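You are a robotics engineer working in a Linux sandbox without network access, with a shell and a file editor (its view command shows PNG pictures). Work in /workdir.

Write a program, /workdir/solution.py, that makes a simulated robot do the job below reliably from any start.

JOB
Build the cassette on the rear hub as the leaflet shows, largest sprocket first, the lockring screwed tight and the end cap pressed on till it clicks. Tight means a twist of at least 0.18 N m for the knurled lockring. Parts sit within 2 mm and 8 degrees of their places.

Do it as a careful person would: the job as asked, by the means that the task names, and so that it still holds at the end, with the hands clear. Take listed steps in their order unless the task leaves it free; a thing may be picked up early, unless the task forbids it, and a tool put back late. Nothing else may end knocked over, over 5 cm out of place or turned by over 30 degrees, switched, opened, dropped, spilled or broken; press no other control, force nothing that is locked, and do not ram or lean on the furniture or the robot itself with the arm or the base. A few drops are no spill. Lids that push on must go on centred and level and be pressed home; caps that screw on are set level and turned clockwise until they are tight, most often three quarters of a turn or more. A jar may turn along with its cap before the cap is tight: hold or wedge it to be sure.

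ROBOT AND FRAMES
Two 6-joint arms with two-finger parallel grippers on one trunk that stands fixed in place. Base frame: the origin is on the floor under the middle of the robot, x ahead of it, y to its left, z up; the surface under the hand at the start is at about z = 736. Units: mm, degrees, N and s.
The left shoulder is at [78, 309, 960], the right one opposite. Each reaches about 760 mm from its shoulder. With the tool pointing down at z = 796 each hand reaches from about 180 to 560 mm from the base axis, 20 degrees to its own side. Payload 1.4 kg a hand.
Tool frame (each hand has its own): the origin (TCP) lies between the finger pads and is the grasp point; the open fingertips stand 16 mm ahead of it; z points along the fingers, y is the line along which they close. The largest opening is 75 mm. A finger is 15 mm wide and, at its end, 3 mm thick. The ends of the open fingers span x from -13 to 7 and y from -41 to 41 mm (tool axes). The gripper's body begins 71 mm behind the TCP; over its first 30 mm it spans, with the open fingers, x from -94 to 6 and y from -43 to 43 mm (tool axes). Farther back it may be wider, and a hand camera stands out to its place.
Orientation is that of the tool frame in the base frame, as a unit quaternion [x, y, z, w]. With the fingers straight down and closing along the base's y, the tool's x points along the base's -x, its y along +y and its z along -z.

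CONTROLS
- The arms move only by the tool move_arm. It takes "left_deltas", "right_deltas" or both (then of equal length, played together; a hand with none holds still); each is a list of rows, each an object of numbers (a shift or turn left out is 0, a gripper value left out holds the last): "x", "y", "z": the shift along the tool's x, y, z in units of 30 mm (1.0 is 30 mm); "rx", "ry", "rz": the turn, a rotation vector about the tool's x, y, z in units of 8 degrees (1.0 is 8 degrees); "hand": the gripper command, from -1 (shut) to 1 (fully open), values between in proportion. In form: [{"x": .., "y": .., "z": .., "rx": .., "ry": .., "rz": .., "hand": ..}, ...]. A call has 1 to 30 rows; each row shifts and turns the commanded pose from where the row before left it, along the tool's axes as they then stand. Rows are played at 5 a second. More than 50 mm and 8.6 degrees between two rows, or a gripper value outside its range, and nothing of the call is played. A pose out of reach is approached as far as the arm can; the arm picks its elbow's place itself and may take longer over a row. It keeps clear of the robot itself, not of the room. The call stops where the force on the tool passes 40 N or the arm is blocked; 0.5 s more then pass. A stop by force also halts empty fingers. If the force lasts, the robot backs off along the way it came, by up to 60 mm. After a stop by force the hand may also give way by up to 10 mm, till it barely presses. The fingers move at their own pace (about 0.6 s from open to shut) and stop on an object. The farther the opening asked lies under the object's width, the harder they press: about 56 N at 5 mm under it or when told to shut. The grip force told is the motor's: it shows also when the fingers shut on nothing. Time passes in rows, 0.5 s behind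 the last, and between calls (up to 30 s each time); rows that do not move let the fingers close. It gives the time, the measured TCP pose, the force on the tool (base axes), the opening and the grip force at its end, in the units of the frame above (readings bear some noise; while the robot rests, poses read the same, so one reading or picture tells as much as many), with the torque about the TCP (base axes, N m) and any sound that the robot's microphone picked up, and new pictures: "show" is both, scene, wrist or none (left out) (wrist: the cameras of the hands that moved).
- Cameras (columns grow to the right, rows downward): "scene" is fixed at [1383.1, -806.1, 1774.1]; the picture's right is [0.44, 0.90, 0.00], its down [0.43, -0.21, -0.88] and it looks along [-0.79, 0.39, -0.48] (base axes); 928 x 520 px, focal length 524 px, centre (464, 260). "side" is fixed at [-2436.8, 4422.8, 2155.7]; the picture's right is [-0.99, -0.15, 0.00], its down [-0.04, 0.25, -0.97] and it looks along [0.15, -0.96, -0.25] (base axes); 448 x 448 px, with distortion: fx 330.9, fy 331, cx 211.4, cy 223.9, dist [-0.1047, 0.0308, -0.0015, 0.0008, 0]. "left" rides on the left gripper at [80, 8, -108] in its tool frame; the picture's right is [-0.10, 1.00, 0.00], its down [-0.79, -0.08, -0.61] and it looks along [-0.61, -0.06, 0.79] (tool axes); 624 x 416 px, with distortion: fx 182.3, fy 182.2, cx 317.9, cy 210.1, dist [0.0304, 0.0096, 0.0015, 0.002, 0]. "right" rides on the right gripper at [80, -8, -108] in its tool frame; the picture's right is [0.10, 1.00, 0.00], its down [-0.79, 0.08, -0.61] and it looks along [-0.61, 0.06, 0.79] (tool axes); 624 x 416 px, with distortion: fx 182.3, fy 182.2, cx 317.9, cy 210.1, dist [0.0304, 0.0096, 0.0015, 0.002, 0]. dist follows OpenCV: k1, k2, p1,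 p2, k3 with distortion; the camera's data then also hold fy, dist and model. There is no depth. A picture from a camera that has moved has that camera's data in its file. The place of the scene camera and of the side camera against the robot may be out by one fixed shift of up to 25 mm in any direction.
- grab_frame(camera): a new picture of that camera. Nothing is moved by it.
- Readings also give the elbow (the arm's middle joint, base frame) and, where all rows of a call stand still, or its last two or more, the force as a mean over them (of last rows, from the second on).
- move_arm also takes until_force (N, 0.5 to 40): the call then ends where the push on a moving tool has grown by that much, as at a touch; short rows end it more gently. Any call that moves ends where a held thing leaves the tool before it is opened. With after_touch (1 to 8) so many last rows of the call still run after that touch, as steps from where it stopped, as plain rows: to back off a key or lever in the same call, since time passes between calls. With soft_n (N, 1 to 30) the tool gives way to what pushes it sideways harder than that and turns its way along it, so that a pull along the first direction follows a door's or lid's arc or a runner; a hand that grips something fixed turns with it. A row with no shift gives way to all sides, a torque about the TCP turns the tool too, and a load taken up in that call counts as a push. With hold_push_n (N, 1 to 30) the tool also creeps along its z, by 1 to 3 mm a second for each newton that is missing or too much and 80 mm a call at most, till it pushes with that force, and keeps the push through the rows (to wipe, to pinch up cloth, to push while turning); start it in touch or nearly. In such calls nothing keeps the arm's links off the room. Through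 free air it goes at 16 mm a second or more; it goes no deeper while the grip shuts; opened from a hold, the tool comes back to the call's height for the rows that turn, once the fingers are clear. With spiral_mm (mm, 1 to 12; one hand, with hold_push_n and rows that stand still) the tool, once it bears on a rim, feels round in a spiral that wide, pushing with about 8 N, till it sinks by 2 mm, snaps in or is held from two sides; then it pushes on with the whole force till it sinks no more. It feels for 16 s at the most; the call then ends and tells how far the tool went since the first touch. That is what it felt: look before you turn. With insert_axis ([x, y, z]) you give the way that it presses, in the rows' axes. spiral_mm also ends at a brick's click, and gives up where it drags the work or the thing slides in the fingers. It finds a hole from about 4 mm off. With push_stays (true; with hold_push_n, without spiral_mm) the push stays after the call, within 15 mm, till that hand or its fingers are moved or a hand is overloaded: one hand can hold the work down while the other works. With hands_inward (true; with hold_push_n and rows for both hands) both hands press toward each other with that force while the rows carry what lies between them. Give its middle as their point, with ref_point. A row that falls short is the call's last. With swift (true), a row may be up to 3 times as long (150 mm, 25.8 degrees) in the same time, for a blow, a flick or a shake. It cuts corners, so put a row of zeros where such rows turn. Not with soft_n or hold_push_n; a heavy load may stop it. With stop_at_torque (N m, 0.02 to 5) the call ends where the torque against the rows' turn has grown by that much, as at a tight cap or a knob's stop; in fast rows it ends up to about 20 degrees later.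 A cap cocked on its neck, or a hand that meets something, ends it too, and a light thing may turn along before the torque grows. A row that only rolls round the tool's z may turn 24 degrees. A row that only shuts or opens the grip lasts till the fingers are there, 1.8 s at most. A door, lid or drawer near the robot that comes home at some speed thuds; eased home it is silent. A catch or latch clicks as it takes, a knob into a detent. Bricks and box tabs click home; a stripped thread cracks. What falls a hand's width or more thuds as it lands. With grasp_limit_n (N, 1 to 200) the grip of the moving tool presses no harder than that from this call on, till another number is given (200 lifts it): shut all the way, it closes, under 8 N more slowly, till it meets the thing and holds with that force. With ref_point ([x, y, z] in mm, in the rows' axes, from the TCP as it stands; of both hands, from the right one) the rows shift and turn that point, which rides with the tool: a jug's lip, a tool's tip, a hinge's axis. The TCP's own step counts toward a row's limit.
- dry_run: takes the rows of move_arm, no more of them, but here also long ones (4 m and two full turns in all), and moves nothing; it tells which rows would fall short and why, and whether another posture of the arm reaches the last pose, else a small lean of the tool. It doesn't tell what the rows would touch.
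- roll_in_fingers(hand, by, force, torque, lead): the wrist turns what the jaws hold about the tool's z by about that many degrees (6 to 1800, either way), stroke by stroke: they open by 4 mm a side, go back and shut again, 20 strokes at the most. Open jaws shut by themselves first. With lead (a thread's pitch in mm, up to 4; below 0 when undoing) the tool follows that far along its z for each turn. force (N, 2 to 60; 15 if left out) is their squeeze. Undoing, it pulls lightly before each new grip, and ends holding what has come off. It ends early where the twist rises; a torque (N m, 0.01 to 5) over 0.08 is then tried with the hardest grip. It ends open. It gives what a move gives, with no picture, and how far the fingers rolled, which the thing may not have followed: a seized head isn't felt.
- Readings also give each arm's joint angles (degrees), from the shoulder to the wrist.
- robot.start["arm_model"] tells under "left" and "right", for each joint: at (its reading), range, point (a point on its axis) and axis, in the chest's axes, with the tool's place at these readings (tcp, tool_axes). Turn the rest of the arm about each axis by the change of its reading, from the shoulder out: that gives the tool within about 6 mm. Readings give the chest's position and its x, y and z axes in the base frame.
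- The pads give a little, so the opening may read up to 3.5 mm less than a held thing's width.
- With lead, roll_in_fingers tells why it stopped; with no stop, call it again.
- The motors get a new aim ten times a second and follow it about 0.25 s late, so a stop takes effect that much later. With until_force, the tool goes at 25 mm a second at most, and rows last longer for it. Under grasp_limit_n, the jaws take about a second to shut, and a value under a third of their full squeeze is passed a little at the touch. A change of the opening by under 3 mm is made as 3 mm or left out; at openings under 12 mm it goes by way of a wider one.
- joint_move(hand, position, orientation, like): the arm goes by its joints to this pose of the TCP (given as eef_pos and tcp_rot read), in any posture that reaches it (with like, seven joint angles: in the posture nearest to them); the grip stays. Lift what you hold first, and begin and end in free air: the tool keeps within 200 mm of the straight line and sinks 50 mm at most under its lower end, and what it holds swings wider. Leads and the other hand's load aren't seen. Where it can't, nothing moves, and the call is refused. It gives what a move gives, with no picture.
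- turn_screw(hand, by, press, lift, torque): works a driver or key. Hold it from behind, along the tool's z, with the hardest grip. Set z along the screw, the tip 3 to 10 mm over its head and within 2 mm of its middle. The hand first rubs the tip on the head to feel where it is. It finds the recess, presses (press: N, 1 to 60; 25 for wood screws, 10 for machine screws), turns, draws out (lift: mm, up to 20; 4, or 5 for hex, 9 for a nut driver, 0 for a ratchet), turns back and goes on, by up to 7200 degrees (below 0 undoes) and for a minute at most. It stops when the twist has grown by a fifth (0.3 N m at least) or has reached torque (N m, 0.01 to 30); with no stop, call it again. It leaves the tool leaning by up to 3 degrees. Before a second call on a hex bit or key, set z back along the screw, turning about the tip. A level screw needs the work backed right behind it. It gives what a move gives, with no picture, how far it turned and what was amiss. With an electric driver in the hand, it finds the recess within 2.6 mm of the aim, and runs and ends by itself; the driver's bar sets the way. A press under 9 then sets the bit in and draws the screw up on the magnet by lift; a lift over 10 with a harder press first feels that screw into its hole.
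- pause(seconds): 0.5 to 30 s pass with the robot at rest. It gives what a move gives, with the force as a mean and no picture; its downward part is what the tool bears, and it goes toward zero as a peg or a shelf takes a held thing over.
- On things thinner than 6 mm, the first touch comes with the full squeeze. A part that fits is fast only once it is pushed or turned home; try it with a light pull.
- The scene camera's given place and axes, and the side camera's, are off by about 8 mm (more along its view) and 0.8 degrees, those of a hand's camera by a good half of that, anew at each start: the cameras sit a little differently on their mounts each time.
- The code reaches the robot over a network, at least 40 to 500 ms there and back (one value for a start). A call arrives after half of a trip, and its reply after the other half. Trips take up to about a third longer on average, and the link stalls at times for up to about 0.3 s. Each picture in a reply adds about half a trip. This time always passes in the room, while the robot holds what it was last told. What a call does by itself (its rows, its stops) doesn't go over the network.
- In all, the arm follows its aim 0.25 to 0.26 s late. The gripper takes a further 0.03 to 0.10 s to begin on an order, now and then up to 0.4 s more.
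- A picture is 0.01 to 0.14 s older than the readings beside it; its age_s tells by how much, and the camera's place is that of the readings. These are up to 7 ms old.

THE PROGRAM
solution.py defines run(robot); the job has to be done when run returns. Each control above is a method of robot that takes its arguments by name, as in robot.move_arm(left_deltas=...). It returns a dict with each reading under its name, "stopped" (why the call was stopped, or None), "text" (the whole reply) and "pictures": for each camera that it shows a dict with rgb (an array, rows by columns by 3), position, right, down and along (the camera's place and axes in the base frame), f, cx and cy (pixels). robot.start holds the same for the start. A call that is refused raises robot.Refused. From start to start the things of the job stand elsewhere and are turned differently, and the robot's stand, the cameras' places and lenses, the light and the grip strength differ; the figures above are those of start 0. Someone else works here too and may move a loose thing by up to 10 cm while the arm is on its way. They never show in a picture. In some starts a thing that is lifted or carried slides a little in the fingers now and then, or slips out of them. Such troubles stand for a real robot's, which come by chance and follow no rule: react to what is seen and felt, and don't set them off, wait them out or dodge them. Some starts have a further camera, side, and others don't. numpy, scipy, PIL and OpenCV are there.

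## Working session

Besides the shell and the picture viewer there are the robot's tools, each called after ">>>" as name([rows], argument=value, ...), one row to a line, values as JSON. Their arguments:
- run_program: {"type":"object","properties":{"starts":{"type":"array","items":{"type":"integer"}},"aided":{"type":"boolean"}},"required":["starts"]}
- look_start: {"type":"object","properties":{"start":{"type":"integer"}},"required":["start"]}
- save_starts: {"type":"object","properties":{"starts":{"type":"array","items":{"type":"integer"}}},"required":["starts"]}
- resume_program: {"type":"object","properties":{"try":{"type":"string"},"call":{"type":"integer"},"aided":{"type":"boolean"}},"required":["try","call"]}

Start 0 reads:
time: 0.0
left_eef_pos: [278.4, 436.7, 997.4]
left_tcp_rot: [-0.004, 1.0, 0.005, 0.0]
left_ft_force: [-0.6, -0.9, -0.6]
left_moment: [0.04, 0.03, 0.04]
left_finger_gap: 75.0
left_grip_force: 0.0
left_joint angles: [-27.3, 5.0, 0.0, 95.4, 79.3, 90.6, -26.8]
left_elbow: [98.1, 320.0, 1223.1]
right_eef_pos: [321.7, -228.4, 997.8]
right_tcp_rot: [-0.002, 1.0, 0.003, 0.001]
right_ft_force: [0.1, 0.4, 1.0]
right_moment: [-0.04, -0.03, -0.02]
right_finger_gap: 75.0
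right_grip_force: 0.0
right_joint angles: [13.0, 9.0, 0.0, 90.7, 80.1, 89.6, 12.7]
right_elbow: [120.1, -286.0, 1221.2]
chest position: [0.2, 0.0, 960.0]
chest axes: [[1.0, 0.0, 0.0], [0.0, 1.0, 0.0], [0.0, 0.0, 1.0]]
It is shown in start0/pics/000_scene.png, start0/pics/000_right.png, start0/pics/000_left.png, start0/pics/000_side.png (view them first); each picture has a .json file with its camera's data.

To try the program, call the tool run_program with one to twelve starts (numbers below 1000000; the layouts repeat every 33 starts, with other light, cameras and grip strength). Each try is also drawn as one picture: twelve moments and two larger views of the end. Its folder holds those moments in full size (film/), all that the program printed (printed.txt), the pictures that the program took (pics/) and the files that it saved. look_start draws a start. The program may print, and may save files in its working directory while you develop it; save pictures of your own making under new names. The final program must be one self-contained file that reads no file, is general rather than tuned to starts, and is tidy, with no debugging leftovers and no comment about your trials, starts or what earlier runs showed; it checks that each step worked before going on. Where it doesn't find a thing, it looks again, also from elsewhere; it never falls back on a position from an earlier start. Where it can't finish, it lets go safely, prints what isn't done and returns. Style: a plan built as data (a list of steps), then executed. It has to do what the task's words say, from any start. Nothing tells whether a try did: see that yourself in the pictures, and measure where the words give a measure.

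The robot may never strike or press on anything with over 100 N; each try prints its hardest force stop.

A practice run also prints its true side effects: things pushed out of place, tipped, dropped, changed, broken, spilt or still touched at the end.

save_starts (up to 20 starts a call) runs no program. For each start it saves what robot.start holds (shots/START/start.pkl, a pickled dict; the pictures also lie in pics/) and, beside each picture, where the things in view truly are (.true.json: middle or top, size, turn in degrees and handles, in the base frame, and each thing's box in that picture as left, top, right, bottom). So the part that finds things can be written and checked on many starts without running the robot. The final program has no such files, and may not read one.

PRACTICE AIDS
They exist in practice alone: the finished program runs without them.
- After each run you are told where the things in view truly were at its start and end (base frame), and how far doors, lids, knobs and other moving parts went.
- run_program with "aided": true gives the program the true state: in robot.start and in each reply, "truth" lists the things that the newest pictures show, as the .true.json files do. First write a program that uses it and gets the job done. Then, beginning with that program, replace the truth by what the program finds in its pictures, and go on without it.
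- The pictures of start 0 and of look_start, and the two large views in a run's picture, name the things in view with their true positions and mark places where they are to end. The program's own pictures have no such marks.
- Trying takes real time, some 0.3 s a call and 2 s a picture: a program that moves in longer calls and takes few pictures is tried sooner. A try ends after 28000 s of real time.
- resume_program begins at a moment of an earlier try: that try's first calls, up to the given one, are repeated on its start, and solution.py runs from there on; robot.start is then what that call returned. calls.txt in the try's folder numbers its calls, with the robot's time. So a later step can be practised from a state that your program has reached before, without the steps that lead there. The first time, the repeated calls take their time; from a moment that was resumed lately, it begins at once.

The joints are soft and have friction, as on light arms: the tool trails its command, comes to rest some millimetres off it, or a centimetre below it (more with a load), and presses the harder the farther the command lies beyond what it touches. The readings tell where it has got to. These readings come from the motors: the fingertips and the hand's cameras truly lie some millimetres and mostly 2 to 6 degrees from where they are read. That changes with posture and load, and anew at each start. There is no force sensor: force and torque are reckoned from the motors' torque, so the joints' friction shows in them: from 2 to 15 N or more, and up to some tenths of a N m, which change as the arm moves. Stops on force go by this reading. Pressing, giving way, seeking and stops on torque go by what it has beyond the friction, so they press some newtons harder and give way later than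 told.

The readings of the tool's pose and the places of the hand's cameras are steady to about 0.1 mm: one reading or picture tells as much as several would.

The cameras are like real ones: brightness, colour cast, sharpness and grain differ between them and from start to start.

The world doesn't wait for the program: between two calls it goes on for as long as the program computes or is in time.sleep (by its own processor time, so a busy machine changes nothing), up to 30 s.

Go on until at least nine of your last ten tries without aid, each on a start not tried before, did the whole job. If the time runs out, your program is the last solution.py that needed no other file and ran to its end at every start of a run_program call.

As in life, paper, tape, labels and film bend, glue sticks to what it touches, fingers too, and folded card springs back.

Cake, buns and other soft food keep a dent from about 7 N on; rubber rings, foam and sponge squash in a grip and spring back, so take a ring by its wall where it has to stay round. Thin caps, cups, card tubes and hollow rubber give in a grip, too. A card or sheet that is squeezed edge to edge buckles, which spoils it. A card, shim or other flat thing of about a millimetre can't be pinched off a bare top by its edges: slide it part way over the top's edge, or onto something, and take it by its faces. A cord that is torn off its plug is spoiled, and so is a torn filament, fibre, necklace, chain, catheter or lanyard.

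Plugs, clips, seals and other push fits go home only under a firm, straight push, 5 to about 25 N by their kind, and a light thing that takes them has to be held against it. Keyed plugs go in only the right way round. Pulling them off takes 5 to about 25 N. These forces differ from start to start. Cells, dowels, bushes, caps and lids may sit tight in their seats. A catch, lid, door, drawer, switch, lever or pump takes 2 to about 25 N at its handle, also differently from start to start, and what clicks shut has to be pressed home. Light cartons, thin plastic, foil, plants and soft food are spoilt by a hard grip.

```bash
cd /workdir && ls -laR . | head -50 && cat start0/pics/*.json
```

```text
.:
total 16
drwxr-xr-x  4 agent agent 4096 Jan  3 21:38 .
drwxr-xr-x 22 root  root  4096 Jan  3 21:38 ..
drwxr-xr-x  2 agent agent 4096 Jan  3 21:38 pics
drwxr-xr-x  3 agent agent 4096 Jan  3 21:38 start0

./pics:
total 8
drwxr-xr-x 2 agent agent 4096 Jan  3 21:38 .
drwxr-xr-x 4 agent agent 4096 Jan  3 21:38 ..

./start0:
total 12
drwxr-xr-x 3 agent agent 4096 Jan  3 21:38 .
drwxr-xr-x 4 agent agent 4096 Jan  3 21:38 ..
drwxr-xr-x 2 agent agent 4096 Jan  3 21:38 pics

./start0/pics:
total 1980
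drwxr-xr-x 2 agent agent   4096 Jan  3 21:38 .
drwxr-xr-x 3 agent agent   4096 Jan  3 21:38 ..
-rw-r--r-- 1 agent agent    271 Jan  1  1970 000_left.json
-rw-r--r-- 1 agent agent 393759 Jan  1  1970 000_left.png
-rw-r--r-- 1 agent agent    272 Jan  1  1970 000_right.json
-rw-r--r-- 1 agent agent 363709 Jan  1  1970 000_right.png
-rw-r--r-- 1 agent agent    195 Jan  1  1970 000_scene.json
-rw-r--r-- 1 agent agent 893311 Jan  1  1970 000_scene.png
-rw-r--r-- 1 agent agent    278 Jan  1  1970 000_side.json
-rw-r--r-- 1 agent agent 343615 Jan  1  1970 000_side.png
{"position": [197.4, 442.9, 1105.0], "right": [0.0887, 0.996, 0.011], "down": [0.7872, -0.0769, 0.6119], "along": [0.6103, -0.0455, -0.7909], "f": 182.3, "cx": 317.9, "cy": 210.1, "fy": 182.2, "dist": [0.0304, 0.0096, 0.0015, 0.002, 0], "model": "radial", "age_s": 0.102}{"position": [241.9, -238.3, 1106.2], "right": [-0.102, 0.9947, 0.0067], "down": [0.7852, 0.0764, 0.6145], "along": [0.6107, 0.0679, -0.7889], "f": 182.3, "cx": 317.9, "cy": 210.1, "fy": 182.2, "dist": [0.0304, 0.0096, 0.0015, 0.002, 0], "model": "radial", "age_s": 0.128}{"position": [1383.1, -806.1, 1774.1], "right": [0.443, 0.8965, 0.0], "down": [0.428, -0.2115, -0.8787], "along": [-0.7878, 0.3892, -0.4774], "f": 524.3, "cx": 464.0, "cy": 260.0, "age_s": 0.129}{"position": [-2436.8, 4422.8, 2155.7], "right": [-0.9887, -0.1501, 0.0], "down": [-0.0373, 0.246, -0.9685], "along": [0.1453, -0.9576, -0.2488], "f": 330.9, "cx": 211.4, "cy": 223.9, "fy": 331.0, "dist": [-0.1047, 0.0308, -0.0015, 0.0008, 0], "model": "radial", "age_s": 0.128}
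```

View /workdir/start0/pics/000_scene.png

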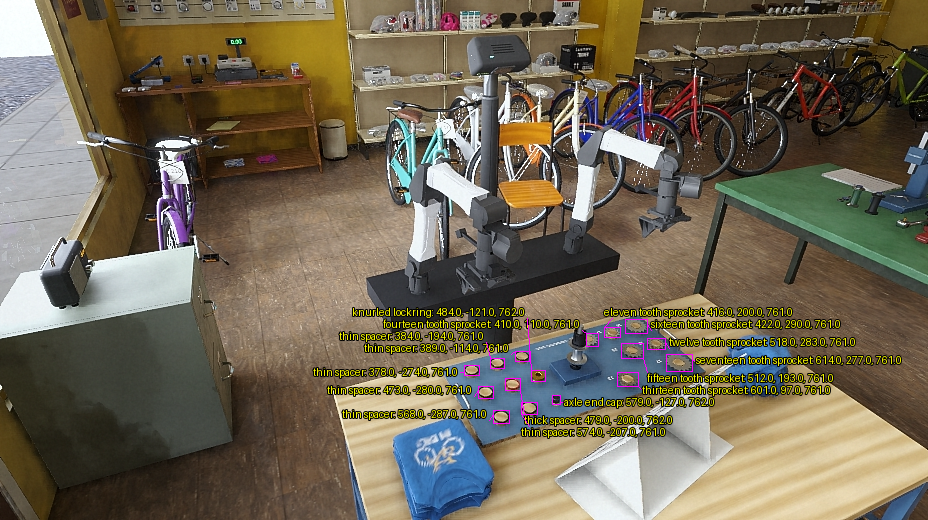

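View /workdir/start0/pics/000_right.png

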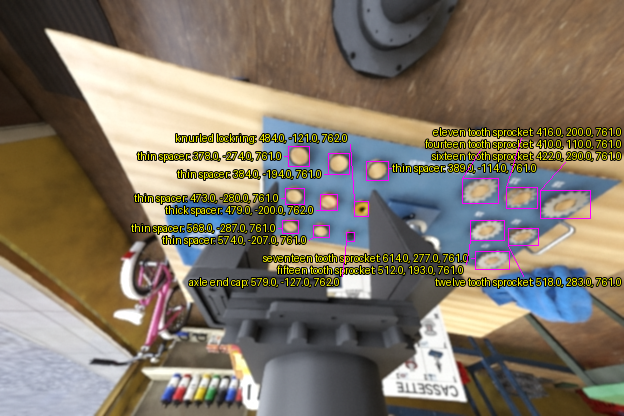

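View /workdir/start0/pics/000_left.png

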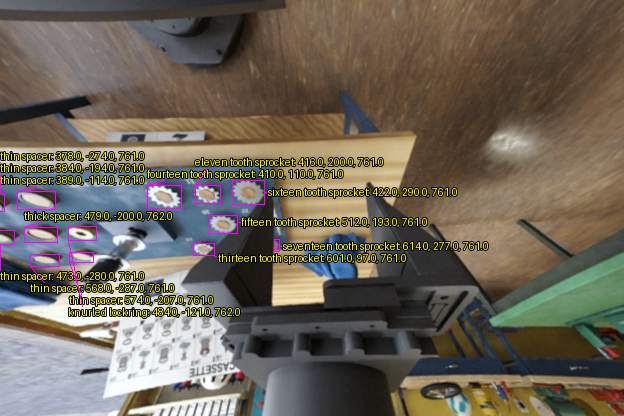

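View /workdir/start0/pics/000_side.png

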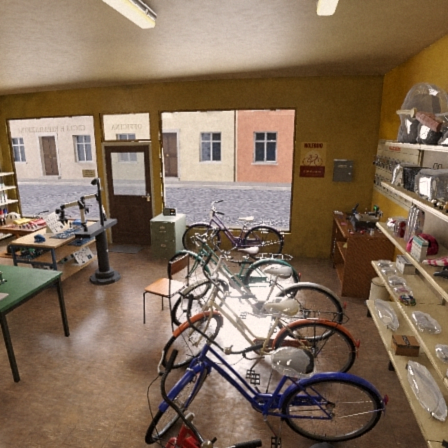

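>>> save_starts(starts=[0,1,2,3,4,5,6,7,8,9,10,11,12,13,14,15,16,17,18,19])

```text
shots/0: start.pkl, pics/000_scene.true.json, pics/000_right.true.json, pics/000_left.true.json, pics/000_side.true.json
shots/1: start.pkl, pics/000_scene.true.json, pics/000_right.true.json, pics/000_left.true.json, pics/000_side.true.json
shots/2: start.pkl, pics/000_scene.true.json, pics/000_right.true.json, pics/000_left.true.json, pics/000_side.true.json
shots/3: start.pkl, pics/000_scene.true.json, pics/000_right.true.json, pics/000_left.true.json, pics/000_side.true.json
shots/4: start.pkl, pics/000_scene.true.json, pics/000_right.true.json, pics/000_left.true.json, pics/000_side.true.json
shots/5: start.pkl, pics/000_scene.true.json, pics/000_right.true.json, pics/000_left.true.json, pics/000_side.true.json
shots/6: start.pkl, pics/000_scene.true.json, pics/000_right.true.json, pics/000_left.true.json, pics/000_side.true.json
shots/7: start.pkl, pics/000_scene.true.json, pics/000_right.true.json, pics/000_left.true.json, pics/000_side.true.json
shots/8: start.pkl, pics/000_scene.true.json, pics/000_right.true.json, pics/000_left.true.json, pics/000_side.true.json
shots/9: start.pkl, pics/000_scene.true.json, pics/000_right.true.json, pics/000_left.true.json, pics/000_side.true.json
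shots/10: start.pkl, pics/000_scene.true.json, pics/000_right.true.json, pics/000_left.true.json, pics/000_side.true.json
shots/11: start.pkl, pics/000_scene.true.json, pics/000_right.true.json, pics/000_left.true.json, pics/000_side.true.json
shots/12: start.pkl, pics/000_scene.true.json, pics/000_right.true.json, pics/000_left.true.json, pics/000_side.true.json
shots/13: start.pkl, pics/000_scene.true.json, pics/000_right.true.json, pics/000_left.true.json, pics/000_side.true.json
shots/14: start.pkl, pics/000_scene.true.json, pics/000_right.true.json, pics/000_left.true.json, pics/000_side.true.json
shots/15: start.pkl, pics/000_scene.true.json, pics/000_right.true.json, pics/000_left.true.json, pics/000_side.true.json
shots/16: start.pkl, pics/000_scene.true.json, pics/000_right.true.json, pics/000_left.true.json, pics/000_side.true.json
shots/17: start.pkl, pics/000_scene.true.json, pics/000_right.true.json, pics/000_left.true.json, pics/000_side.true.json
shots/18: start.pkl, pics/000_scene.true.json, pics/000_right.true.json, pics/000_left.true.json, pics/000_side.true.json
shots/19: start.pkl, pics/000_scene.true.json, pics/000_right.true.json, pics/000_left.true.json, pics/000_side.true.json
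```

```bash
cd /workdir && nproc && free -g && python3 -V && python3 -c "import numpy, scipy, cv2, PIL; print(numpy.__version__, scipy.__version__, cv2.__version__, PIL.__version__)"; pip list 2>/dev/null | head -60
```

```text
2
               total        used        free      shared  buff/cache   available
Mem:               3           0           3           0           0           3
Swap:              0           0           0
Python 3.13.15
2.3.5 1.16.1 4.12.0 12.3.0
```

>>> save_starts(starts=[20,21,22,23,24,25,26,27,28,29,30,31,32])

```text
shots/20: start.pkl, pics/000_scene.true.json, pics/000_right.true.json, pics/000_left.true.json, pics/000_side.true.json
shots/21: start.pkl, pics/000_scene.true.json, pics/000_right.true.json, pics/000_left.true.json, pics/000_side.true.json
shots/22: start.pkl, pics/000_scene.true.json, pics/000_right.true.json, pics/000_left.true.json, pics/000_side.true.json
shots/23: start.pkl, pics/000_scene.true.json, pics/000_right.true.json, pics/000_left.true.json, pics/000_side.true.json
shots/24: start.pkl, pics/000_scene.true.json, pics/000_right.true.json, pics/000_left.true.json, pics/000_side.true.json
shots/25: start.pkl, pics/000_scene.true.json, pics/000_right.true.json, pics/000_left.true.json, pics/000_side.true.json
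shots/26: start.pkl, pics/000_scene.true.json, pics/000_right.true.json, pics/000_left.true.json, pics/000_side.true.json
shots/27: start.pkl, pics/000_scene.true.json, pics/000_right.true.json, pics/000_left.true.json, pics/000_side.true.json
shots/28: start.pkl, pics/000_scene.true.json, pics/000_right.true.json, pics/000_left.true.json, pics/000_side.true.json
shots/29: start.pkl, pics/000_scene.true.json, pics/000_right.true.json, pics/000_left.true.json, pics/000_side.true.json
shots/30: start.pkl, pics/000_scene.true.json, pics/000_right.true.json, pics/000_left.true.json, pics/000_side.true.json
shots/31: start.pkl, pics/000_scene.true.json, pics/000_right.true.json, pics/000_left.true.json, pics/000_side.true.json
shots/32: start.pkl, pics/000_scene.true.json, pics/000_right.true.json, pics/000_left.true.json, pics/000_side.true.json
```

```bash
cd /workdir && ls -la shots/0 shots/0/pics && python3 -c "
import json
d=json.load(open('shots/0/pics/000_scene.true.json'))
print(json.dumps(d,indent=0)[:100])
if isinstance(d,dict):
    for k,v in d.items():
        if isinstance(v,list):
            print(k)
            for t in v: print('  ',t)
        else: print(k,v)
else:
    for t in d: print(t)
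"
python3 -c "
import pickle
d=pickle.load(open('shots/0/start.pkl','rb'))
for k,v in d.items():
    if k=='pictures':
        for c,p in v.items():
            print(c,{kk:(vv if kk!='rgb' else (vv.shape,vv.dtype)) for kk,vv in p.items()})
    else: print(k,':',v)
"
```

```text
shots/0:
total 3540
drwxr-xr-x  3 agent agent    4096 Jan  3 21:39 .
drwxr-xr-x 35 agent agent    4096 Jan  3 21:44 ..
drwxr-xr-x  2 agent agent    4096 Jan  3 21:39 pics
-rw-r--r--  1 agent agent 3612635 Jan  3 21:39 start.pkl

shots/0/pics:
total 1968
drwxr-xr-x 2 agent agent   4096 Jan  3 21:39 .
drwxr-xr-x 3 agent agent   4096 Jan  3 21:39 ..
-rw-r--r-- 1 agent agent    271 Jan  1  1970 000_left.json
-rw-r--r-- 1 agent agent 384770 Jan  1  1970 000_left.png
-rw-r--r-- 1 agent agent   2758 Jan  1  1970 000_left.true.json
-rw-r--r-- 1 agent agent    272 Jan  1  1970 000_right.json
-rw-r--r-- 1 agent agent 349168 Jan  1  1970 000_right.png
-rw-r--r-- 1 agent agent   2800 Jan  1  1970 000_right.true.json
-rw-r--r-- 1 agent agent    195 Jan  1  1970 000_scene.json
-rw-r--r-- 1 agent agent 878176 Jan  1  1970 000_scene.png
-rw-r--r-- 1 agent agent   2829 Jan  1  1970 000_scene.true.json
-rw-r--r-- 1 agent agent    278 Jan  1  1970 000_side.json
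-rw-r--r-- 1 agent agent 353630 Jan  1  1970 000_side.png
-rw-r--r-- 1 agent agent   2365 Jan  1  1970 000_side.true.json
{
"time_s": 0.0,
"things": [
{
"name": "thick spacer",
"centre": [
479.0,
-200.0,
762.0
],
"size": [
time_s 0.0
things
   {'name': 'thick spacer', 'centre': [479.0, -200.0, 762.0], 'size': [41.0, 41.0, 4.0], 'yaw': -94.0, 'tilt': 0, 'foot_top_z': [760.0, 764.0], 'box': [505, 378, 520, 390]}
   {'name': 'seventeen tooth sprocket', 'centre': [614.0, 277.0, 761.0], 'size': [72.0, 72.0, 2.0], 'yaw': -63.0, 'tilt': 0, 'foot_top_z': [760.0, 761.0], 'box': [666, 354, 692, 371]}
   {'name': 'thin spacer', 'centre': [389.0, -114.0, 761.0], 'size': [41.0, 41.0, 3.0], 'yaw': -94.0, 'tilt': 0, 'foot_top_z': [760.0, 763.0], 'box': [515, 351, 529, 361]}
   {'name': 'sixteen tooth sprocket', 'centre': [422.0, 290.0, 761.0], 'size': [68.0, 68.0, 2.0], 'yaw': -86.0, 'tilt': 0, 'foot_top_z': [760.0, 761.0], 'box': [625, 319, 647, 333]}
   {'name': 'thin spacer', 'centre': [384.0, -194.0, 761.0], 'size': [41.0, 41.0, 3.0], 'yaw': -94.0, 'tilt': 0, 'foot_top_z': [760.0, 763.0], 'box': [490, 358, 504, 368]}
   {'name': 'fifteen tooth sprocket', 'centre': [512.0, 193.0, 761.0], 'size': [64.0, 64.0, 2.0], 'yaw': -109.0, 'tilt': 0, 'foot_top_z': [760.0, 761.0], 'box': [621, 343, 643, 358]}
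   {'name': 'thin spacer', 'centre': [378.0, -274.0, 761.0], 'size': [41.0, 41.0, 3.0], 'yaw': -94.0, 'tilt': 0, 'foot_top_z': [760.0, 763.0], 'box': [464, 365, 479, 375]}
   {'name': 'fourteen tooth sprocket', 'centre': [410.0, 110.0, 761.0], 'size': [60.0, 60.0, 2.0], 'yaw': -132.0, 'tilt': 0, 'foot_top_z': [760.0, 761.0], 'box': [586, 333, 598, 346]}
   {'name': 'thin spacer', 'centre': [473.0, -280.0, 761.0], 'size': [41.0, 41.0, 3.0], 'yaw': -94.0, 'tilt': 0, 'foot_top_z': [760.0, 763.0], 'box': [478, 386, 493, 398]}
   {'name': 'thirteen tooth sprocket', 'centre': [601.0, 97.0, 761.0], 'size': [56.0, 56.0, 2.0], 'yaw': -155.0, 'tilt': 0, 'foot_top_z': [760.0, 761.0], 'box': [617, 372, 638, 386]}
   {'name': 'thin spacer', 'centre': [568.0, -287.0, 761.0], 'size': [41.0, 41.0, 3.0], 'yaw': -94.0, 'tilt': 0, 'foot_top_z': [760.0, 763.0], 'box': [493, 410, 509, 423]}
   {'name': 'twelve tooth sprocket', 'centre': [518.0, 283.0, 761.0], 'size': [52.0, 52.0, 2.0], 'yaw': -178.0, 'tilt': 0, 'foot_top_z': [760.0, 761.0], 'box': [647, 338, 665, 349]}
   {'name': 'thin spacer', 'centre': [574.0, -207.0, 761.0], 'size': [41.0, 41.0, 3.0], 'yaw': -94.0, 'tilt': 0, 'foot_top_z': [760.0, 763.0], 'box': [521, 402, 537, 414]}
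   {'name': 'eleven tooth sprocket', 'centre': [416.0, 200.0, 761.0], 'size': [48.0, 48.0, 2.0], 'yaw': 159.0, 'tilt': 0, 'foot_top_z': [760.0, 761.0], 'box': [604, 327, 620, 337]}
   {'name': 'knurled lockring', 'centre': [484.0, -121.0, 762.0], 'size': [39.0, 39.0, 13.0], 'yaw': -4.0, 'tilt': 0, 'foot_top_z': [756.0, 769.0], 'box': [531, 370, 545, 381]}
   {'name': 'axle end cap', 'centre': [579.0, -127.0, 762.0], 'size': [21.0, 21.0, 14.0], 'yaw': -4.0, 'tilt': 0, 'foot_top_z': [756.0, 769.0], 'box': [552, 395, 560, 404]}
stopped : None
text : time: 0.0
left_eef_pos: [278.4, 436.7, 997.4]
left_tcp_rot: [-0.004, 1.0, 0.005, 0.0]
left_ft_force: [-0.6, -0.9, -0.6]
left_moment: [0.04, 0.03, 0.04]
left_finger_gap: 75.0
left_grip_force: 0.0
left_joint angles: [-27.3, 5.0, 0.0, 95.4, 79.3, 90.6, -26.8]
left_elbow: [98.1, 320.0, 1223.1]
right_eef_pos: [321.7, -228.4, 997.8]
right_tcp_rot: [-0.002, 1.0, 0.003, 0.001]
right_ft_force: [0.1, 0.4, 1.0]
right_moment: [-0.04, -0.03, -0.02]
right_finger_gap: 75.0
right_grip_force: 0.0
right_joint angles: [13.0, 9.0, 0.0, 90.7, 80.1, 89.6, 12.7]
right_elbow: [120.1, -286.0, 1221.2]
chest position: [0.2, 0.0, 960.0]
chest axes: [[1.0, 0.0, 0.0], [0.0, 1.0, 0.0], [0.0, 0.0, 1.0]]
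time : 0.0
left_eef_pos : [278.4, 436.7, 997.4]
left_tcp_rot : [-0.004, 1.0, 0.005, 0.0]
left_ft_force : [-0.6, -0.9, -0.6]
left_moment : [0.04, 0.03, 0.04]
left_finger_gap : 75.0
left_grip_force : 0.0
left_joint angles : [-27.3, 5.0, 0.0, 95.4, 79.3, 90.6, -26.8]
left_elbow : [98.1, 320.0, 1223.1]
right_eef_pos : [321.7, -228.4, 997.8]
right_tcp_rot : [-0.002, 1.0, 0.003, 0.001]
right_ft_force : [0.1, 0.4, 1.0]
right_moment : [-0.04, -0.03, -0.02]
right_finger_gap : 75.0
right_grip_force : 0.0
right_joint angles : [13.0, 9.0, 0.0, 90.7, 80.1, 89.6, 12.7]
right_elbow : [120.1, -286.0, 1221.2]
chest position : [0.2, 0.0, 960.0]
chest axes : [[1.0, 0.0, 0.0], [0.0, 1.0, 0.0], [0.0, 0.0, 1.0]]
scene {'position': array([1383.1, -806.1, 1774.1]), 'right': array([0.443 , 0.8965, 0.    ]), 'down': array([ 0.428 , -0.2115, -0.8787]), 'along': array([-0.7878,  0.3892, -0.4774]), 'f': 524.3, 'cx': 464.0, 'cy': 260.0, 'age_s': 0.129, 'rgb': ((520, 928, 3), dtype('uint8'))}
right {'position': array([ 241.9, -238.3, 1106.2]), 'right': array([-0.102 ,  0.9947,  0.0067]), 'down': array([0.7852, 0.0764, 0.6145]), 'along': array([ 0.6107,  0.0679, -0.7889]), 'f': 182.3, 'cx': 317.9, 'cy': 210.1, 'fy': 182.2, 'dist': array([0.0304, 0.0096, 0.0015, 0.002 , 0.    ]), 'model': 'radial', 'age_s': 0.128, 'rgb': ((416, 624, 3), dtype('uint8'))}
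left {'position': array([ 197.4,  442.9, 1105. ]), 'right': array([0.0887, 0.996 , 0.011 ]), 'down': array([ 0.7872, -0.0769,  0.6119]), 'along': array([ 0.6103, -0.0455, -0.7909]), 'f': 182.3, 'cx': 317.9, 'cy': 210.1, 'fy': 182.2, 'dist': array([0.0304, 0.0096, 0.0015, 0.002 , 0.    ]), 'model': 'radial', 'age_s': 0.102, 'rgb': ((416, 624, 3), dtype('uint8'))}
side {'position': array([-2436.8,  4422.8,  2155.7]), 'right': array([-0.9887, -0.1501,  0.    ]), 'down': array([-0.0373,  0.246 , -0.9685]), 'along': array([ 0.1453, -0.9576, -0.2488]), 'f': 330.9, 'cx': 211.4, 'cy': 223.9, 'fy': 331.0, 'dist': array([-0.1047,  0.0308, -0.0015,  0.0008,  0.    ]), 'model': 'radial', 'age_s': 0.128, 'rgb': ((448, 448, 3), dtype('uint8'))}
arm_model : {'left': {'at': [-27.25, 5.01, 0.01, 95.41, 79.3, 90.57, -26.78], 'range': [[-148.0, 173.0], [-88.0, 118.0], [0.0, 0.0], [2.0, 175.0], [-88.0, 88.0], [2.0, 178.0], [-118.0, 118.0]], 'point': [[60.0, 300.0, -40.9], [77.8, 309.1, 0.0], [77.8, 309.1, 0.0], [98.3, 319.7, 263.0], [322.1, 435.0, 277.7], [357.6, 453.3, 203.9], [322.4, 435.6, 168.4]], 'axis': [[0.0, 0.0, -1.0], [-0.4579, 0.889, 0.0], [0.0, 0.0, 0.0], [-0.4579, 0.889, 0.0], [-0.4579, 0.889, 0.0], [0.889, 0.4579, 0.0049], [0.0001, -0.0111, 0.9999]], 'slides': [False, False, False, False, False, False, False], 'tcp': [278.4, 436.6, 37.4], 'tool_axes': [[-1.0, -0.0083, 0.0001], [-0.0083, 0.9999, 0.0111], [-0.0001, 0.0111, -0.9999]]}, 'right': {'at': [12.97, 9.05, 0.0, 90.68, 80.09, 89.64, 12.74], 'range': [[-148.0, 173.0], [-88.0, 118.0], [0.0, 0.0], [2.0, 175.0], [-88.0, 88.0], [2.0, 178.0], [-118.0, 118.0]], 'point': [[60.0, -300.0, -40.9], [79.5, -295.5, 0.0], [79.5, -295.5, 0.0], [120.0, -286.2, 260.7], [365.2, -229.7, 278.4], [403.9, -220.8, 204.6], [365.4, -229.4, 169.1]],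 'axis': [[0.0, 0.0, 1.0], [-0.2244, 0.9745, 0.0], [0.0, 0.0, 0.0], [-0.2244, 0.9745, 0.0], [-0.2244, 0.9745, 0.0], [-0.9745, -0.2244, -0.0031], [0.0016, 0.0068, -1.0]], 'slides': [False, False, False, False, False, False, False], 'tcp': [321.6, -228.7, 38.1], 'tool_axes': [[-1.0, -0.004, -0.0016], [-0.004, 1.0, 0.0068], [0.0016, 0.0068, -1.0]]}}
```

```bash
cd /workdir && mkdir -p v && python3 -c "
from PIL import Image
im=Image.open('shots/0/pics/000_scene.png').crop((430,290,730,460)).resize((1500,850),Image.LANCZOS); im.save('v/a.png')
im=Image.open('shots/0/pics/000_right.png').crop((240,90,624,416)).resize((1536,1304),Image.LANCZOS); im.save('v/b.png')
im=Image.open('shots/0/pics/000_left.png').crop((0,150,330,416)).rotate(180).resize((1650,1330),Image.LANCZOS); im.save('v/c.png')
"
python3 - <<'E'
import json,pickle
for s in range(33):
    d=pickle.load(open(f'/workdir/shots/{s}/start.pkl','rb'))
    T=json.load(open(f'/workdir/shots/{s}/pics/000_scene.true.json'))['things']
    print(s,list(d['pictures'].keys()),d['left_eef_pos'],d['right_eef_pos'],d['chest position'],d['pictures']['scene']['position'],d['pictures']['scene']['f'],d['pictures']['left']['f'],d['pictures']['left']['rgb'].shape,len(T))
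    print('    ',' '.join(f"{t['name'][:5]}{t['centre']}" for t in T).replace('.0',''))
E
```

```text
0 ['scene', 'right', 'left', 'side'] [278.4, 436.7, 997.4] [321.7, -228.4, 997.8] [0.2, 0.0, 960.0] [1383.1 -806.1 1774.1] 524.3 182.3 (416, 624, 3) 16
     thick[479, -200, 762] seven[614, 277, 761] thin [389, -114, 761] sixte[422, 290, 761] thin [384, -194, 761] fifte[512, 193, 761] thin [378, -274, 761] fourt[410, 110, 761] thin [473, -280, 761] thirt[601, 97, 761] thin [568, -287, 761] twelv[518, 283, 761] thin [574, -207, 761] eleve[416, 200, 761] knurl[484, -121, 762] axle [579, -127, 762]
1 ['scene', 'right', 'left', 'side'] [267.5, 450.4, 1008.6] [295.9, -157.3, 1011.1] [0.1, 0.0, 960.1] [-537.8 2929.2 1539.4] 485.3 182.3 (416, 624, 3) 16
     thick[464, -163, 774] seven[612, 310, 773] thin [377, -74, 774] sixte[421, 328, 773] thin [370, -154, 774] fifte[508, 230, 773] thin [362, -234, 774] fourt[404, 149, 773] thin [456, -243, 774] thirt[595, 131, 773] thin [551, -252, 774] twelv[517, 319, 773] thin [559, -172, 774] eleve[412, 239, 773] knurl[472, -83, 775] axle [566, -92, 775]
2 ['scene', 'right', 'left', 'side'] [302.0, 139.3, 994.5] [273.4, -442.1, 993.6] [-0.1, -0.1, 959.9] [1084.7  -99.  1567.1] 411.5 182.3 (416, 624, 3) 16
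     thick[450, -101, 758] seven[494, 393, 756] thin [346, -33, 757] sixte[304, 370, 756] thin [355, -112, 757] fifte[410, 292, 756] thin [365, -192, 757] fourt[325, 191, 756] thin [459, -180, 757] thirt[515, 214, 756] thin [553, -169, 757] twelv[399, 381, 756] thin [544, -90, 757] eleve[314, 281, 756] knurl[440, -22, 758] axle [535, -10, 758]
3 ['scene', 'right', 'left', 'side'] [326.3, 223.9, 998.5] [282.7, -425.9, 996.8] [-0.0, -0.1, 960.2] [-424.5 2484.8 1594.8] 490.3 182.3 (416, 624, 3) 16
     thick[453, -67, 762] seven[500, 426, 761] thin [350, 1, 762] sixte[309, 404, 761] thin [359, -78, 762] fifte[414, 326, 761] thin [368, -158, 762] fourt[329, 226, 761] thin [463, -147, 762] thirt[520, 247, 761] thin [557, -136, 762] twelv[404, 415, 761] thin [548, -56, 762] eleve[319, 315, 761] knurl[444, 12, 763] axle [539, 23, 763]
4 ['scene', 'right', 'left', 'side'] [296.7, 406.7, 999.7] [301.1, -254.2, 1002.3] [0.0, -0.0, 960.1] [-806.3 3373.9 1609.8] 563.1 182.3 (416, 624, 3) 16
     thick[475, -271, 766] seven[627, 201, 765] thin [389, -182, 765] sixte[436, 220, 765] thin [381, -261, 765] fifte[522, 121, 765] thin [372, -341, 765] fourt[417, 41, 765] thin [467, -351, 765] thirt[608, 21, 765] thin [561, -361, 765] twelv[532, 210, 765] thin [570, -281, 765] eleve[427, 131, 765] knurl[484, -192, 766] axle [578, -202, 767]
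5 ['scene', 'right', 'left', 'side'] [307.6, 129.5, 1006.0] [270.2, -445.3, 1003.9] [-0.2, -0.0, 959.9] [  33.9   10.2 1455.7] 371.0 182.3 (416, 624, 3) 16
     thick[405, -112, 770] seven[474, 379, 768] thin [305, -38, 769] sixte[283, 366, 768] thin [310, -118, 769] fifte[385, 283, 768] thin [316, -198, 769] fourt[295, 187, 768] thin [410, -191, 769] thirt[486, 199, 768] thin [505, -185, 769] twelv[379, 373, 768] thin [500, -105, 769] eleve[289, 276, 768] knurl[400, -32, 770] axle [495, -25, 770]
6 ['scene', 'right', 'left', 'side'] [285.8, 172.3, 997.3] [269.2, -45.6, 998.1] [0.0, 0.0, 960.0] [1086.3    1.9 1540.1] 391.7 182.3 (416, 624, 3) 16
     thick[432, -46, 761] seven[484, 447, 760] thin [329, 24, 761] sixte[293, 427, 760] thin [337, -56, 761] fifte[397, 348, 760] thin [346, -135, 761] fourt[311, 248, 760] thin [440, -125, 761] thirt[502, 268, 760] thin [535, -116, 761] twelv[388, 437, 760] thin [526, -36, 761] eleve[302, 338, 760] knurl[424, 34, 761] axle [518, 43, 762]
7 ['scene', 'right', 'left', 'side'] [254.0, 99.1, 1007.2] [267.2, -450.6, 1005.7] [-0.1, -0.1, 959.9] [-253.7 1957.2 1951.7] 371.5 182.3 (416, 624, 3) 16
     thick[406, -121, 771] seven[485, 368, 769] thin [308, -46, 770] sixte[294, 359, 769] thin [311, -126, 770] fifte[394, 273, 769] thin [315, -206, 770] fourt[302, 179, 769] thin [410, -201, 770] thirt[494, 188, 769] thin [505, -197, 770] twelv[390, 363, 769] thin [501, -117, 770] eleve[298, 269, 769] knurl[403, -41, 771] axle [497, -37, 771]
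8 ['scene', 'right', 'left', 'side'] [310.6, 121.1, 999.0] [249.2, -475.8, 998.2] [-0.0, -0.0, 959.9] [ 191.8 2282.2 1931.5] 503.0 182.3 (416, 624, 3) 16
     thick[491, -177, 762] seven[611, 304, 761] thin [399, -93, 762] sixte[419, 311, 761] thin [396, -173, 762] fifte[512, 218, 761] thin [393, -253, 762] fourt[412, 132, 761] thin [488, -257, 762] thirt[604, 124, 761] thin [582, -260, 762] twelv[515, 308, 761] thin [585, -180, 762] eleve[416, 222, 761] knurl[494, -97, 763] axle [589, -100, 763]
9 ['scene', 'right', 'left', 'side'] [286.8, 172.8, 1003.8] [272.3, -444.1, 1001.7] [0.0, 0.1, 959.8] [-999.2 2580.5 1899.6] 480.9 182.3 (416, 624, 3) 16
     thick[491, -102, 768] seven[544, 390, 766] thin [388, -32, 767] sixte[353, 371, 766] thin [396, -112, 767] fifte[457, 291, 766] thin [404, -191, 767] fourt[371, 192, 766] thin [499, -182, 767] thirt[562, 211, 766] thin [593, -172, 767] twelv[448, 381, 766] thin [585, -93, 767] eleve[362, 282, 766] knurl[483, -23, 768] axle [577, -13, 768]
10 ['scene', 'right', 'left', 'side'] [297.4, 152.0, 999.7] [300.4, -145.2, 999.6] [0.1, -0.1, 960.2] [-148.5 3633.8 1751.8] 658.3 182.3 (416, 624, 3) 16
     thick[470, -121, 763] seven[597, 358, 762] thin [379, -37, 763] sixte[405, 368, 762] thin [375, -116, 763] fifte[496, 273, 762] thin [371, -196, 763] fourt[396, 188, 762] thin [466, -201, 763] thirt[587, 178, 762] thin [560, -206, 763] twelv[501, 363, 762] thin [565, -126, 763] eleve[400, 278, 762] knurl[474, -42, 763] axle [569, -46, 764]
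11 ['scene', 'right', 'left', 'side'] [303.0, 138.4, 1005.2] [298.5, -148.6, 1005.3] [-0.1, 0.0, 959.8] [1001.9  231.7 1890. ] 305.3 182.3 (416, 624, 3) 16
     thick[455, -140, 769] seven[579, 340, 767] thin [364, -56, 768] sixte[387, 348, 767] thin [360, -136, 768] fifte[479, 254, 767] thin [357, -216, 768] fourt[379, 168, 767] thin [452, -220, 768] thirt[571, 160, 767] thin [546, -224, 768] twelv[483, 344, 767] thin [550, -145, 768] eleve[383, 258, 767] knurl[459, -60, 769] axle [554, -65, 769]
12 ['scene', 'right', 'left', 'side'] [281.5, 182.2, 1003.4] [291.6, -414.8, 1001.9] [0.0, 0.2, 960.0] [-534.  2199.1 1701.1] 373.1 182.3 (416, 624, 3) 16
     thick[444, -43, 767] seven[501, 450, 766] thin [342, 28, 767] sixte[310, 432, 766] thin [349, -51, 767] fifte[414, 351, 766] thin [357, -131, 767] fourt[326, 253, 766] thin [451, -122, 767] thirt[518, 270, 766] thin [546, -114, 767] twelv[406, 441, 766] thin [538, -34, 767] eleve[318, 343, 766] knurl[437, 37, 768] axle [531, 46, 768]
13 ['scene', 'right', 'left', 'side'] [272.0, 34.4, 1003.4] [297.9, -258.5, 1003.0] [-0.1, 0.0, 960.1] [ 386.8 1713.3 1427.4] 388.4 182.3 (416, 624, 3) 16
     thick[477, -301, 767] seven[621, 174, 766] thin [390, -213, 766] sixte[430, 190, 766] thin [383, -292, 766] fifte[518, 92, 766] thin [376, -372, 766] fourt[414, 11, 766] thin [470, -380, 766] thirt[605, -6, 766] thin [565, -389, 766] twelv[525, 182, 766] thin [572, -309, 766] eleve[422, 101, 766] knurl[484, -221, 767] axle [579, -229, 767]
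14 ['scene', 'right', 'left', 'side'] [289.9, 168.1, 997.8] [264.3, -452.9, 996.5] [-0.0, -0.1, 960.1] [1056.3  503.9 1475.6] 386.6 182.3 (416, 624, 3) 16
     thick[452, -121, 762] seven[600, 352, 760] thin [365, -33, 761] sixte[409, 370, 760] thin [358, -112, 761] fifte[496, 271, 760] thin [350, -192, 761] fourt[392, 191, 760] thin [445, -201, 761] thirt[583, 172, 760] thin [539, -210, 761] twelv[505, 361, 760] thin [547, -130, 761] eleve[401, 280, 760] knurl[460, -42, 762] axle [555, -51, 762]
15 ['scene', 'right', 'left', 'side'] [319.8, 231.3, 1009.0] [279.9, -430.1, 1008.1] [-0.0, -0.1, 959.9] [-325.9 2504.9 1613.4] 487.6 182.3 (416, 624, 3) 16
     thick[506, -68, 773] seven[557, 424, 772] thin [403, 1, 772] sixte[366, 405, 772] thin [411, -78, 772] fifte[471, 325, 772] thin [420, -158, 772] fourt[385, 226, 772] thin [514, -148, 772] thirt[576, 245, 772] twelv[462, 415, 772] thin [600, -59, 772] eleve[376, 315, 772] knurl[498, 11, 773] axle [592, 21, 773] freeh[496, 127, 840]
16 ['scene', 'right', 'left', 'side'] [257.1, 90.7, 1029.7] [305.7, -138.2, 1000.8] [0.0, 0.1, 960.0] [1080.6  167.1 1517.5] 383.4 182.3 (416, 624, 3) 16
     thick[489, -151, 764] seven[532, 343, 763] thin [385, -83, 763] sixte[341, 320, 763] thin [395, -162, 763] fifte[448, 242, 763] thin [404, -242, 763] fourt[363, 141, 763] thin [498, -230, 763] thirt[554, 164, 763] thin [593, -219, 763] twelv[437, 331, 763] thin [583, -140, 763] eleve[352, 230, 763] knurl[479, -71, 764] axle [574, -60, 764]
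17 ['scene', 'right', 'left', 'side'] [262.7, 462.5, 1005.3] [302.4, -145.9, 1006.7] [-0.1, -0.0, 959.9] [ 871.4  745.3 1992.8] 332.4 182.3 (416, 624, 3) 16
     thick[476, -143, 770] seven[591, 339, 768] thin [383, -60, 769] sixte[399, 344, 768] thin [381, -140, 769] fifte[493, 252, 768] thin [379, -220, 769] fourt[395, 164, 768] thin [474, -223, 769] thirt[586, 159, 768] thin [569, -225, 769] twelv[495, 342, 768] thin [571, -145, 769] eleve[397, 254, 768] knurl[478, -63, 770] axle [573, -65, 770]
18 ['scene', 'right', 'left', 'side'] [267.8, 450.4, 1011.1] [297.4, -155.6, 1012.7] [0.0, -0.0, 960.1] [ 366.6 2323.  1834.4] 508.6 182.3 (416, 624, 3) 16
     thick[459, -163, 776] seven[611, 309, 775] thin [373, -74, 775] sixte[420, 329, 775] thin [364, -153, 775] fifte[506, 229, 775] thin [356, -233, 775] fourt[401, 149, 775] thin [451, -243, 775] thirt[592, 130, 775] thin [545, -253, 775] twelv[515, 319, 775] thin [553, -173, 775] eleve[410, 239, 775] knurl[467, -84, 776] axle [562, -94, 776]
19 ['scene', 'right', 'left', 'side'] [256.5, 93.3, 1004.5] [297.9, -153.7, 1005.1] [-0.1, -0.0, 960.0] [-1271.6  2761.1  1629.6] 476.8 182.3 (416, 624, 3) 16
     thick[470, -166, 768] seven[549, 324, 767] thin [371, -90, 767] sixte[357, 315, 767] thin [375, -170, 767] fifte[457, 229, 767] thin [378, -250, 767] fourt[365, 135, 767] thin [473, -246, 767] thirt[557, 144, 767] thin [568, -241, 767] twelv[453, 319, 767] thin [564, -161, 767] eleve[361, 225, 767] knurl[466, -86, 768] axle [561, -81, 769]
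20 ['scene', 'right', 'left', 'side'] [263.0, 78.2, 1001.3] [292.6, -160.4, 1001.8] [-0.1, -0.0, 959.8] [1080.7 -151.8 1725. ] 367.3 182.3 (416, 624, 3) 16
     thick[468, -167, 765] seven[533, 324, 764] thin [367, -94, 765] sixte[341, 310, 764] thin [373, -174, 765] fifte[444, 228, 764] thin [379, -254, 765] fourt[355, 131, 764] thin [474, -247, 765] thirt[546, 145, 764] thin [568, -239, 765] twelv[437, 317, 764] thin [562, -160, 765] eleve[348, 220, 764] knurl[462, -87, 766] axle [556, -80, 766]
21 ['scene', 'right', 'left', 'side'] [268.9, 53.2, 998.9] [290.0, -267.3, 998.5] [0.1, 0.1, 960.0] [ 314.3 1753.6 1601.6] 411.5 182.3 (416, 624, 3) 16
     thick[399, -250, 763] seven[549, 223, 761] thin [312, -160, 762] sixte[358, 242, 761] thin [304, -240, 762] fifte[445, 143, 761] thin [296, -320, 762] fourt[340, 63, 761] thin [391, -329, 762] thirt[531, 44, 761] thin [485, -339, 762] twelv[454, 232, 761] thin [493, -259, 762] eleve[349, 152, 761] knurl[407, -170, 763] axle [501, -180, 763]
22 ['scene', 'right', 'left', 'side'] [309.2, 125.4, 1005.7] [259.1, -460.9, 1003.1] [-0.2, -0.1, 960.0] [ 913.1 -804.7 2048.6] 387.5 182.3 (416, 624, 3) 16
     thick[447, -144, 769] seven[499, 349, 768] thin [344, -74, 769] sixte[308, 330, 768] thin [352, -153, 769] fifte[413, 250, 768] thin [360, -233, 769] fourt[327, 151, 768] thin [455, -223, 769] thirt[518, 170, 768] thin [550, -214, 769] twelv[404, 340, 768] thin [541, -134, 769] eleve[318, 240, 768] knurl[439, -64, 770] axle [533, -54, 770]
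23 ['scene', 'right', 'left', 'side'] [289.5, 166.0, 1003.7] [307.4, -133.2, 1003.9] [0.1, -0.1, 960.0] [1038.8  -62.7 1700.7] 364.0 182.3 (416, 624, 3) 16
     thick[413, -123, 768] seven[483, 368, 766] thin [313, -49, 767] sixte[291, 355, 766] thin [318, -129, 767] fifte[393, 272, 766] thin [323, -209, 767] fourt[303, 176, 766] thin [418, -203, 767] thirt[494, 188, 766] thin [513, -196, 767] twelv[387, 361, 766] thin [508, -117, 767] eleve[297, 265, 766] knurl[408, -43, 768] axle [502, -37, 768]
24 ['scene', 'right', 'left', 'side'] [273.5, 449.5, 1011.7] [235.8, -136.5, 1034.4] [0.1, 0.0, 960.1] [1030.6  463.  1814.1] 330.3 182.3 (416, 624, 3) 16
     thick[499, -177, 776] seven[641, 298, 774] thin [411, -89, 775] sixte[449, 314, 774] thin [405, -169, 775] fifte[538, 217, 774] thin [398, -249, 775] fourt[435, 135, 774] thin [493, -256, 775] thirt[626, 119, 774] thin [587, -264, 775] twelv[545, 306, 774] thin [594, -184, 775] eleve[442, 224, 774] knurl[506, -97, 776] axle [601, -105, 776]
25 ['scene', 'right', 'left', 'side'] [274.9, 439.9, 992.6] [243.8, -480.8, 995.4] [-0.1, -0.0, 960.0] [1340.8 -145.4 2114.3] 397.1 182.3 (416, 624, 3) 16
     thick[474, -190, 759] seven[598, 290, 758] thin [382, -105, 759] sixte[406, 299, 758] thin [379, -185, 759] fifte[498, 205, 758] thin [375, -265, 759] fourt[398, 119, 758] thin [470, -269, 759] thirt[590, 110, 758] thin [565, -274, 759] twelv[502, 295, 758] thin [569, -194, 759] eleve[402, 209, 758] knurl[477, -110, 759] axle [572, -114, 760]
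26 ['scene', 'right', 'left', 'side'] [310.8, 125.1, 994.6] [271.1, -446.0, 992.0] [-0.1, -0.1, 960.0] [-637.7 2409.9 2222.8] 477.6 182.3 (416, 624, 3) 16
     thick[400, -112, 758] seven[462, 379, 757] thin [299, -40, 758] sixte[271, 364, 757] thin [305, -120, 758] fifte[374, 282, 757] thin [312, -200, 758] fourt[286, 184, 757] thin [406, -192, 758] thirt[477, 200, 757] thin [501, -185, 758] twelv[367, 371, 757] thin [495, -105, 758] eleve[278, 274, 757] knurl[393, -33, 759] axle [488, -25, 759]
27 ['scene', 'right', 'left', 'side'] [296.4, 152.0, 1007.9] [299.0, -148.1, 1007.6] [0.1, 0.0, 960.0] [1037.3 -479.4 1669.6] 416.0 182.3 (416, 624, 3) 16
     thick[394, -148, 771] seven[472, 341, 770] thin [295, -73, 771] sixte[280, 332, 770] thin [299, -153, 771] fifte[381, 247, 770] thin [303, -233, 771] fourt[289, 152, 770] thin [398, -228, 771] thirt[481, 162, 770] thin [493, -223, 771] twelv[376, 336, 770] thin [489, -143, 771] eleve[285, 242, 770] knurl[390, -68, 772] axle [485, -64, 772]
28 ['scene', 'right', 'left', 'side'] [295.9, 402.6, 1006.5] [306.1, -249.2, 1009.5] [-0.1, -0.0, 960.0] [1241.6  479.3 2204.8] 397.7 182.3 (416, 624, 3) 16
     thick[460, -274, 774] seven[598, 202, 772] thin [371, -187, 773] sixte[407, 216, 772] thin [365, -267, 773] fifte[496, 120, 772] thin [359, -347, 773] fourt[393, 37, 772] thin [454, -354, 773] thirt[584, 23, 772] thin [549, -361, 773] twelv[502, 209, 772] thin [555, -281, 773] eleve[400, 127, 772] knurl[466, -194, 774] axle [561, -201, 774]
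29 ['scene', 'right', 'left', 'side'] [307.6, 127.9, 993.3] [307.7, -126.6, 993.4] [0.0, 0.1, 960.1] [-341.2 2395.4 1386.9] 392.7 182.3 (416, 624, 3) 16
     thick[454, -127, 757] seven[583, 351, 756] thin [364, -42, 756] sixte[391, 362, 756] thin [359, -122, 756] fifte[482, 267, 756] thin [355, -202, 756] fourt[381, 182, 756] thin [450, -207, 756] thirt[573, 172, 756] thin [545, -212, 756] twelv[487, 357, 756] thin [549, -133, 756] eleve[386, 272, 756] knurl[459, -47, 757] axle [554, -53, 757]
30 ['scene', 'right', 'left', 'side'] [293.2, 411.0, 1011.8] [217.7, -502.4, 1012.9] [0.0, 0.2, 960.0] [1123.5 -134.  1650.3] 371.2 182.3 (416, 624, 3) 16
     thick[489, -262, 776] seven[617, 217, 775] thin [399, -177, 775] sixte[425, 227, 775] thin [394, -257, 775] fifte[516, 132, 775] thin [390, -337, 775] fourt[416, 47, 775] thin [485, -342, 775] thirt[607, 37, 775] thin [580, -347, 775] twelv[521, 222, 775] thin [584, -267, 775] eleve[420, 137, 775] knurl[494, -182, 776] axle [588, -187, 776]
31 ['scene', 'right', 'left', 'side'] [295.3, 154.0, 1010.0] [258.9, -460.2, 1009.2] [-0.0, -0.1, 960.0] [-291.5 2983.5 2265. ] 565.9 182.3 (416, 624, 3) 16
     thick[453, -141, 774] seven[587, 336, 773] thin [363, -55, 773] sixte[396, 349, 773] thin [358, -135, 773] fifte[486, 253, 773] thin [353, -214, 773] fourt[384, 169, 773] thin [447, -221, 773] thirt[575, 156, 773] thin [542, -227, 773] twelv[492, 342, 773] thin [548, -147, 773] eleve[390, 259, 773] knurl[458, -61, 774] axle [553, -68, 774]
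32 ['scene', 'right', 'left', 'side'] [267.2, 59.8, 1008.2] [287.8, -169.6, 1007.9] [0.2, -0.1, 960.0] [1225.1 -565.4 2274.9] 394.7 182.3 (416, 624, 3) 16
     thick[466, -218, 772] seven[568, 267, 770] thin [371, -138, 771] sixte[376, 267, 770] thin [371, -218, 771] fifte[472, 177, 770] thin [371, -298, 771] fourt[376, 87, 770] thin [466, -298, 771] thirt[568, 87, 770] thin [561, -298, 771] twelv[472, 267, 770] thin [561, -218, 771] eleve[376, 177, 770] knurl[466, -138, 772] axle [561, -138, 772]
```

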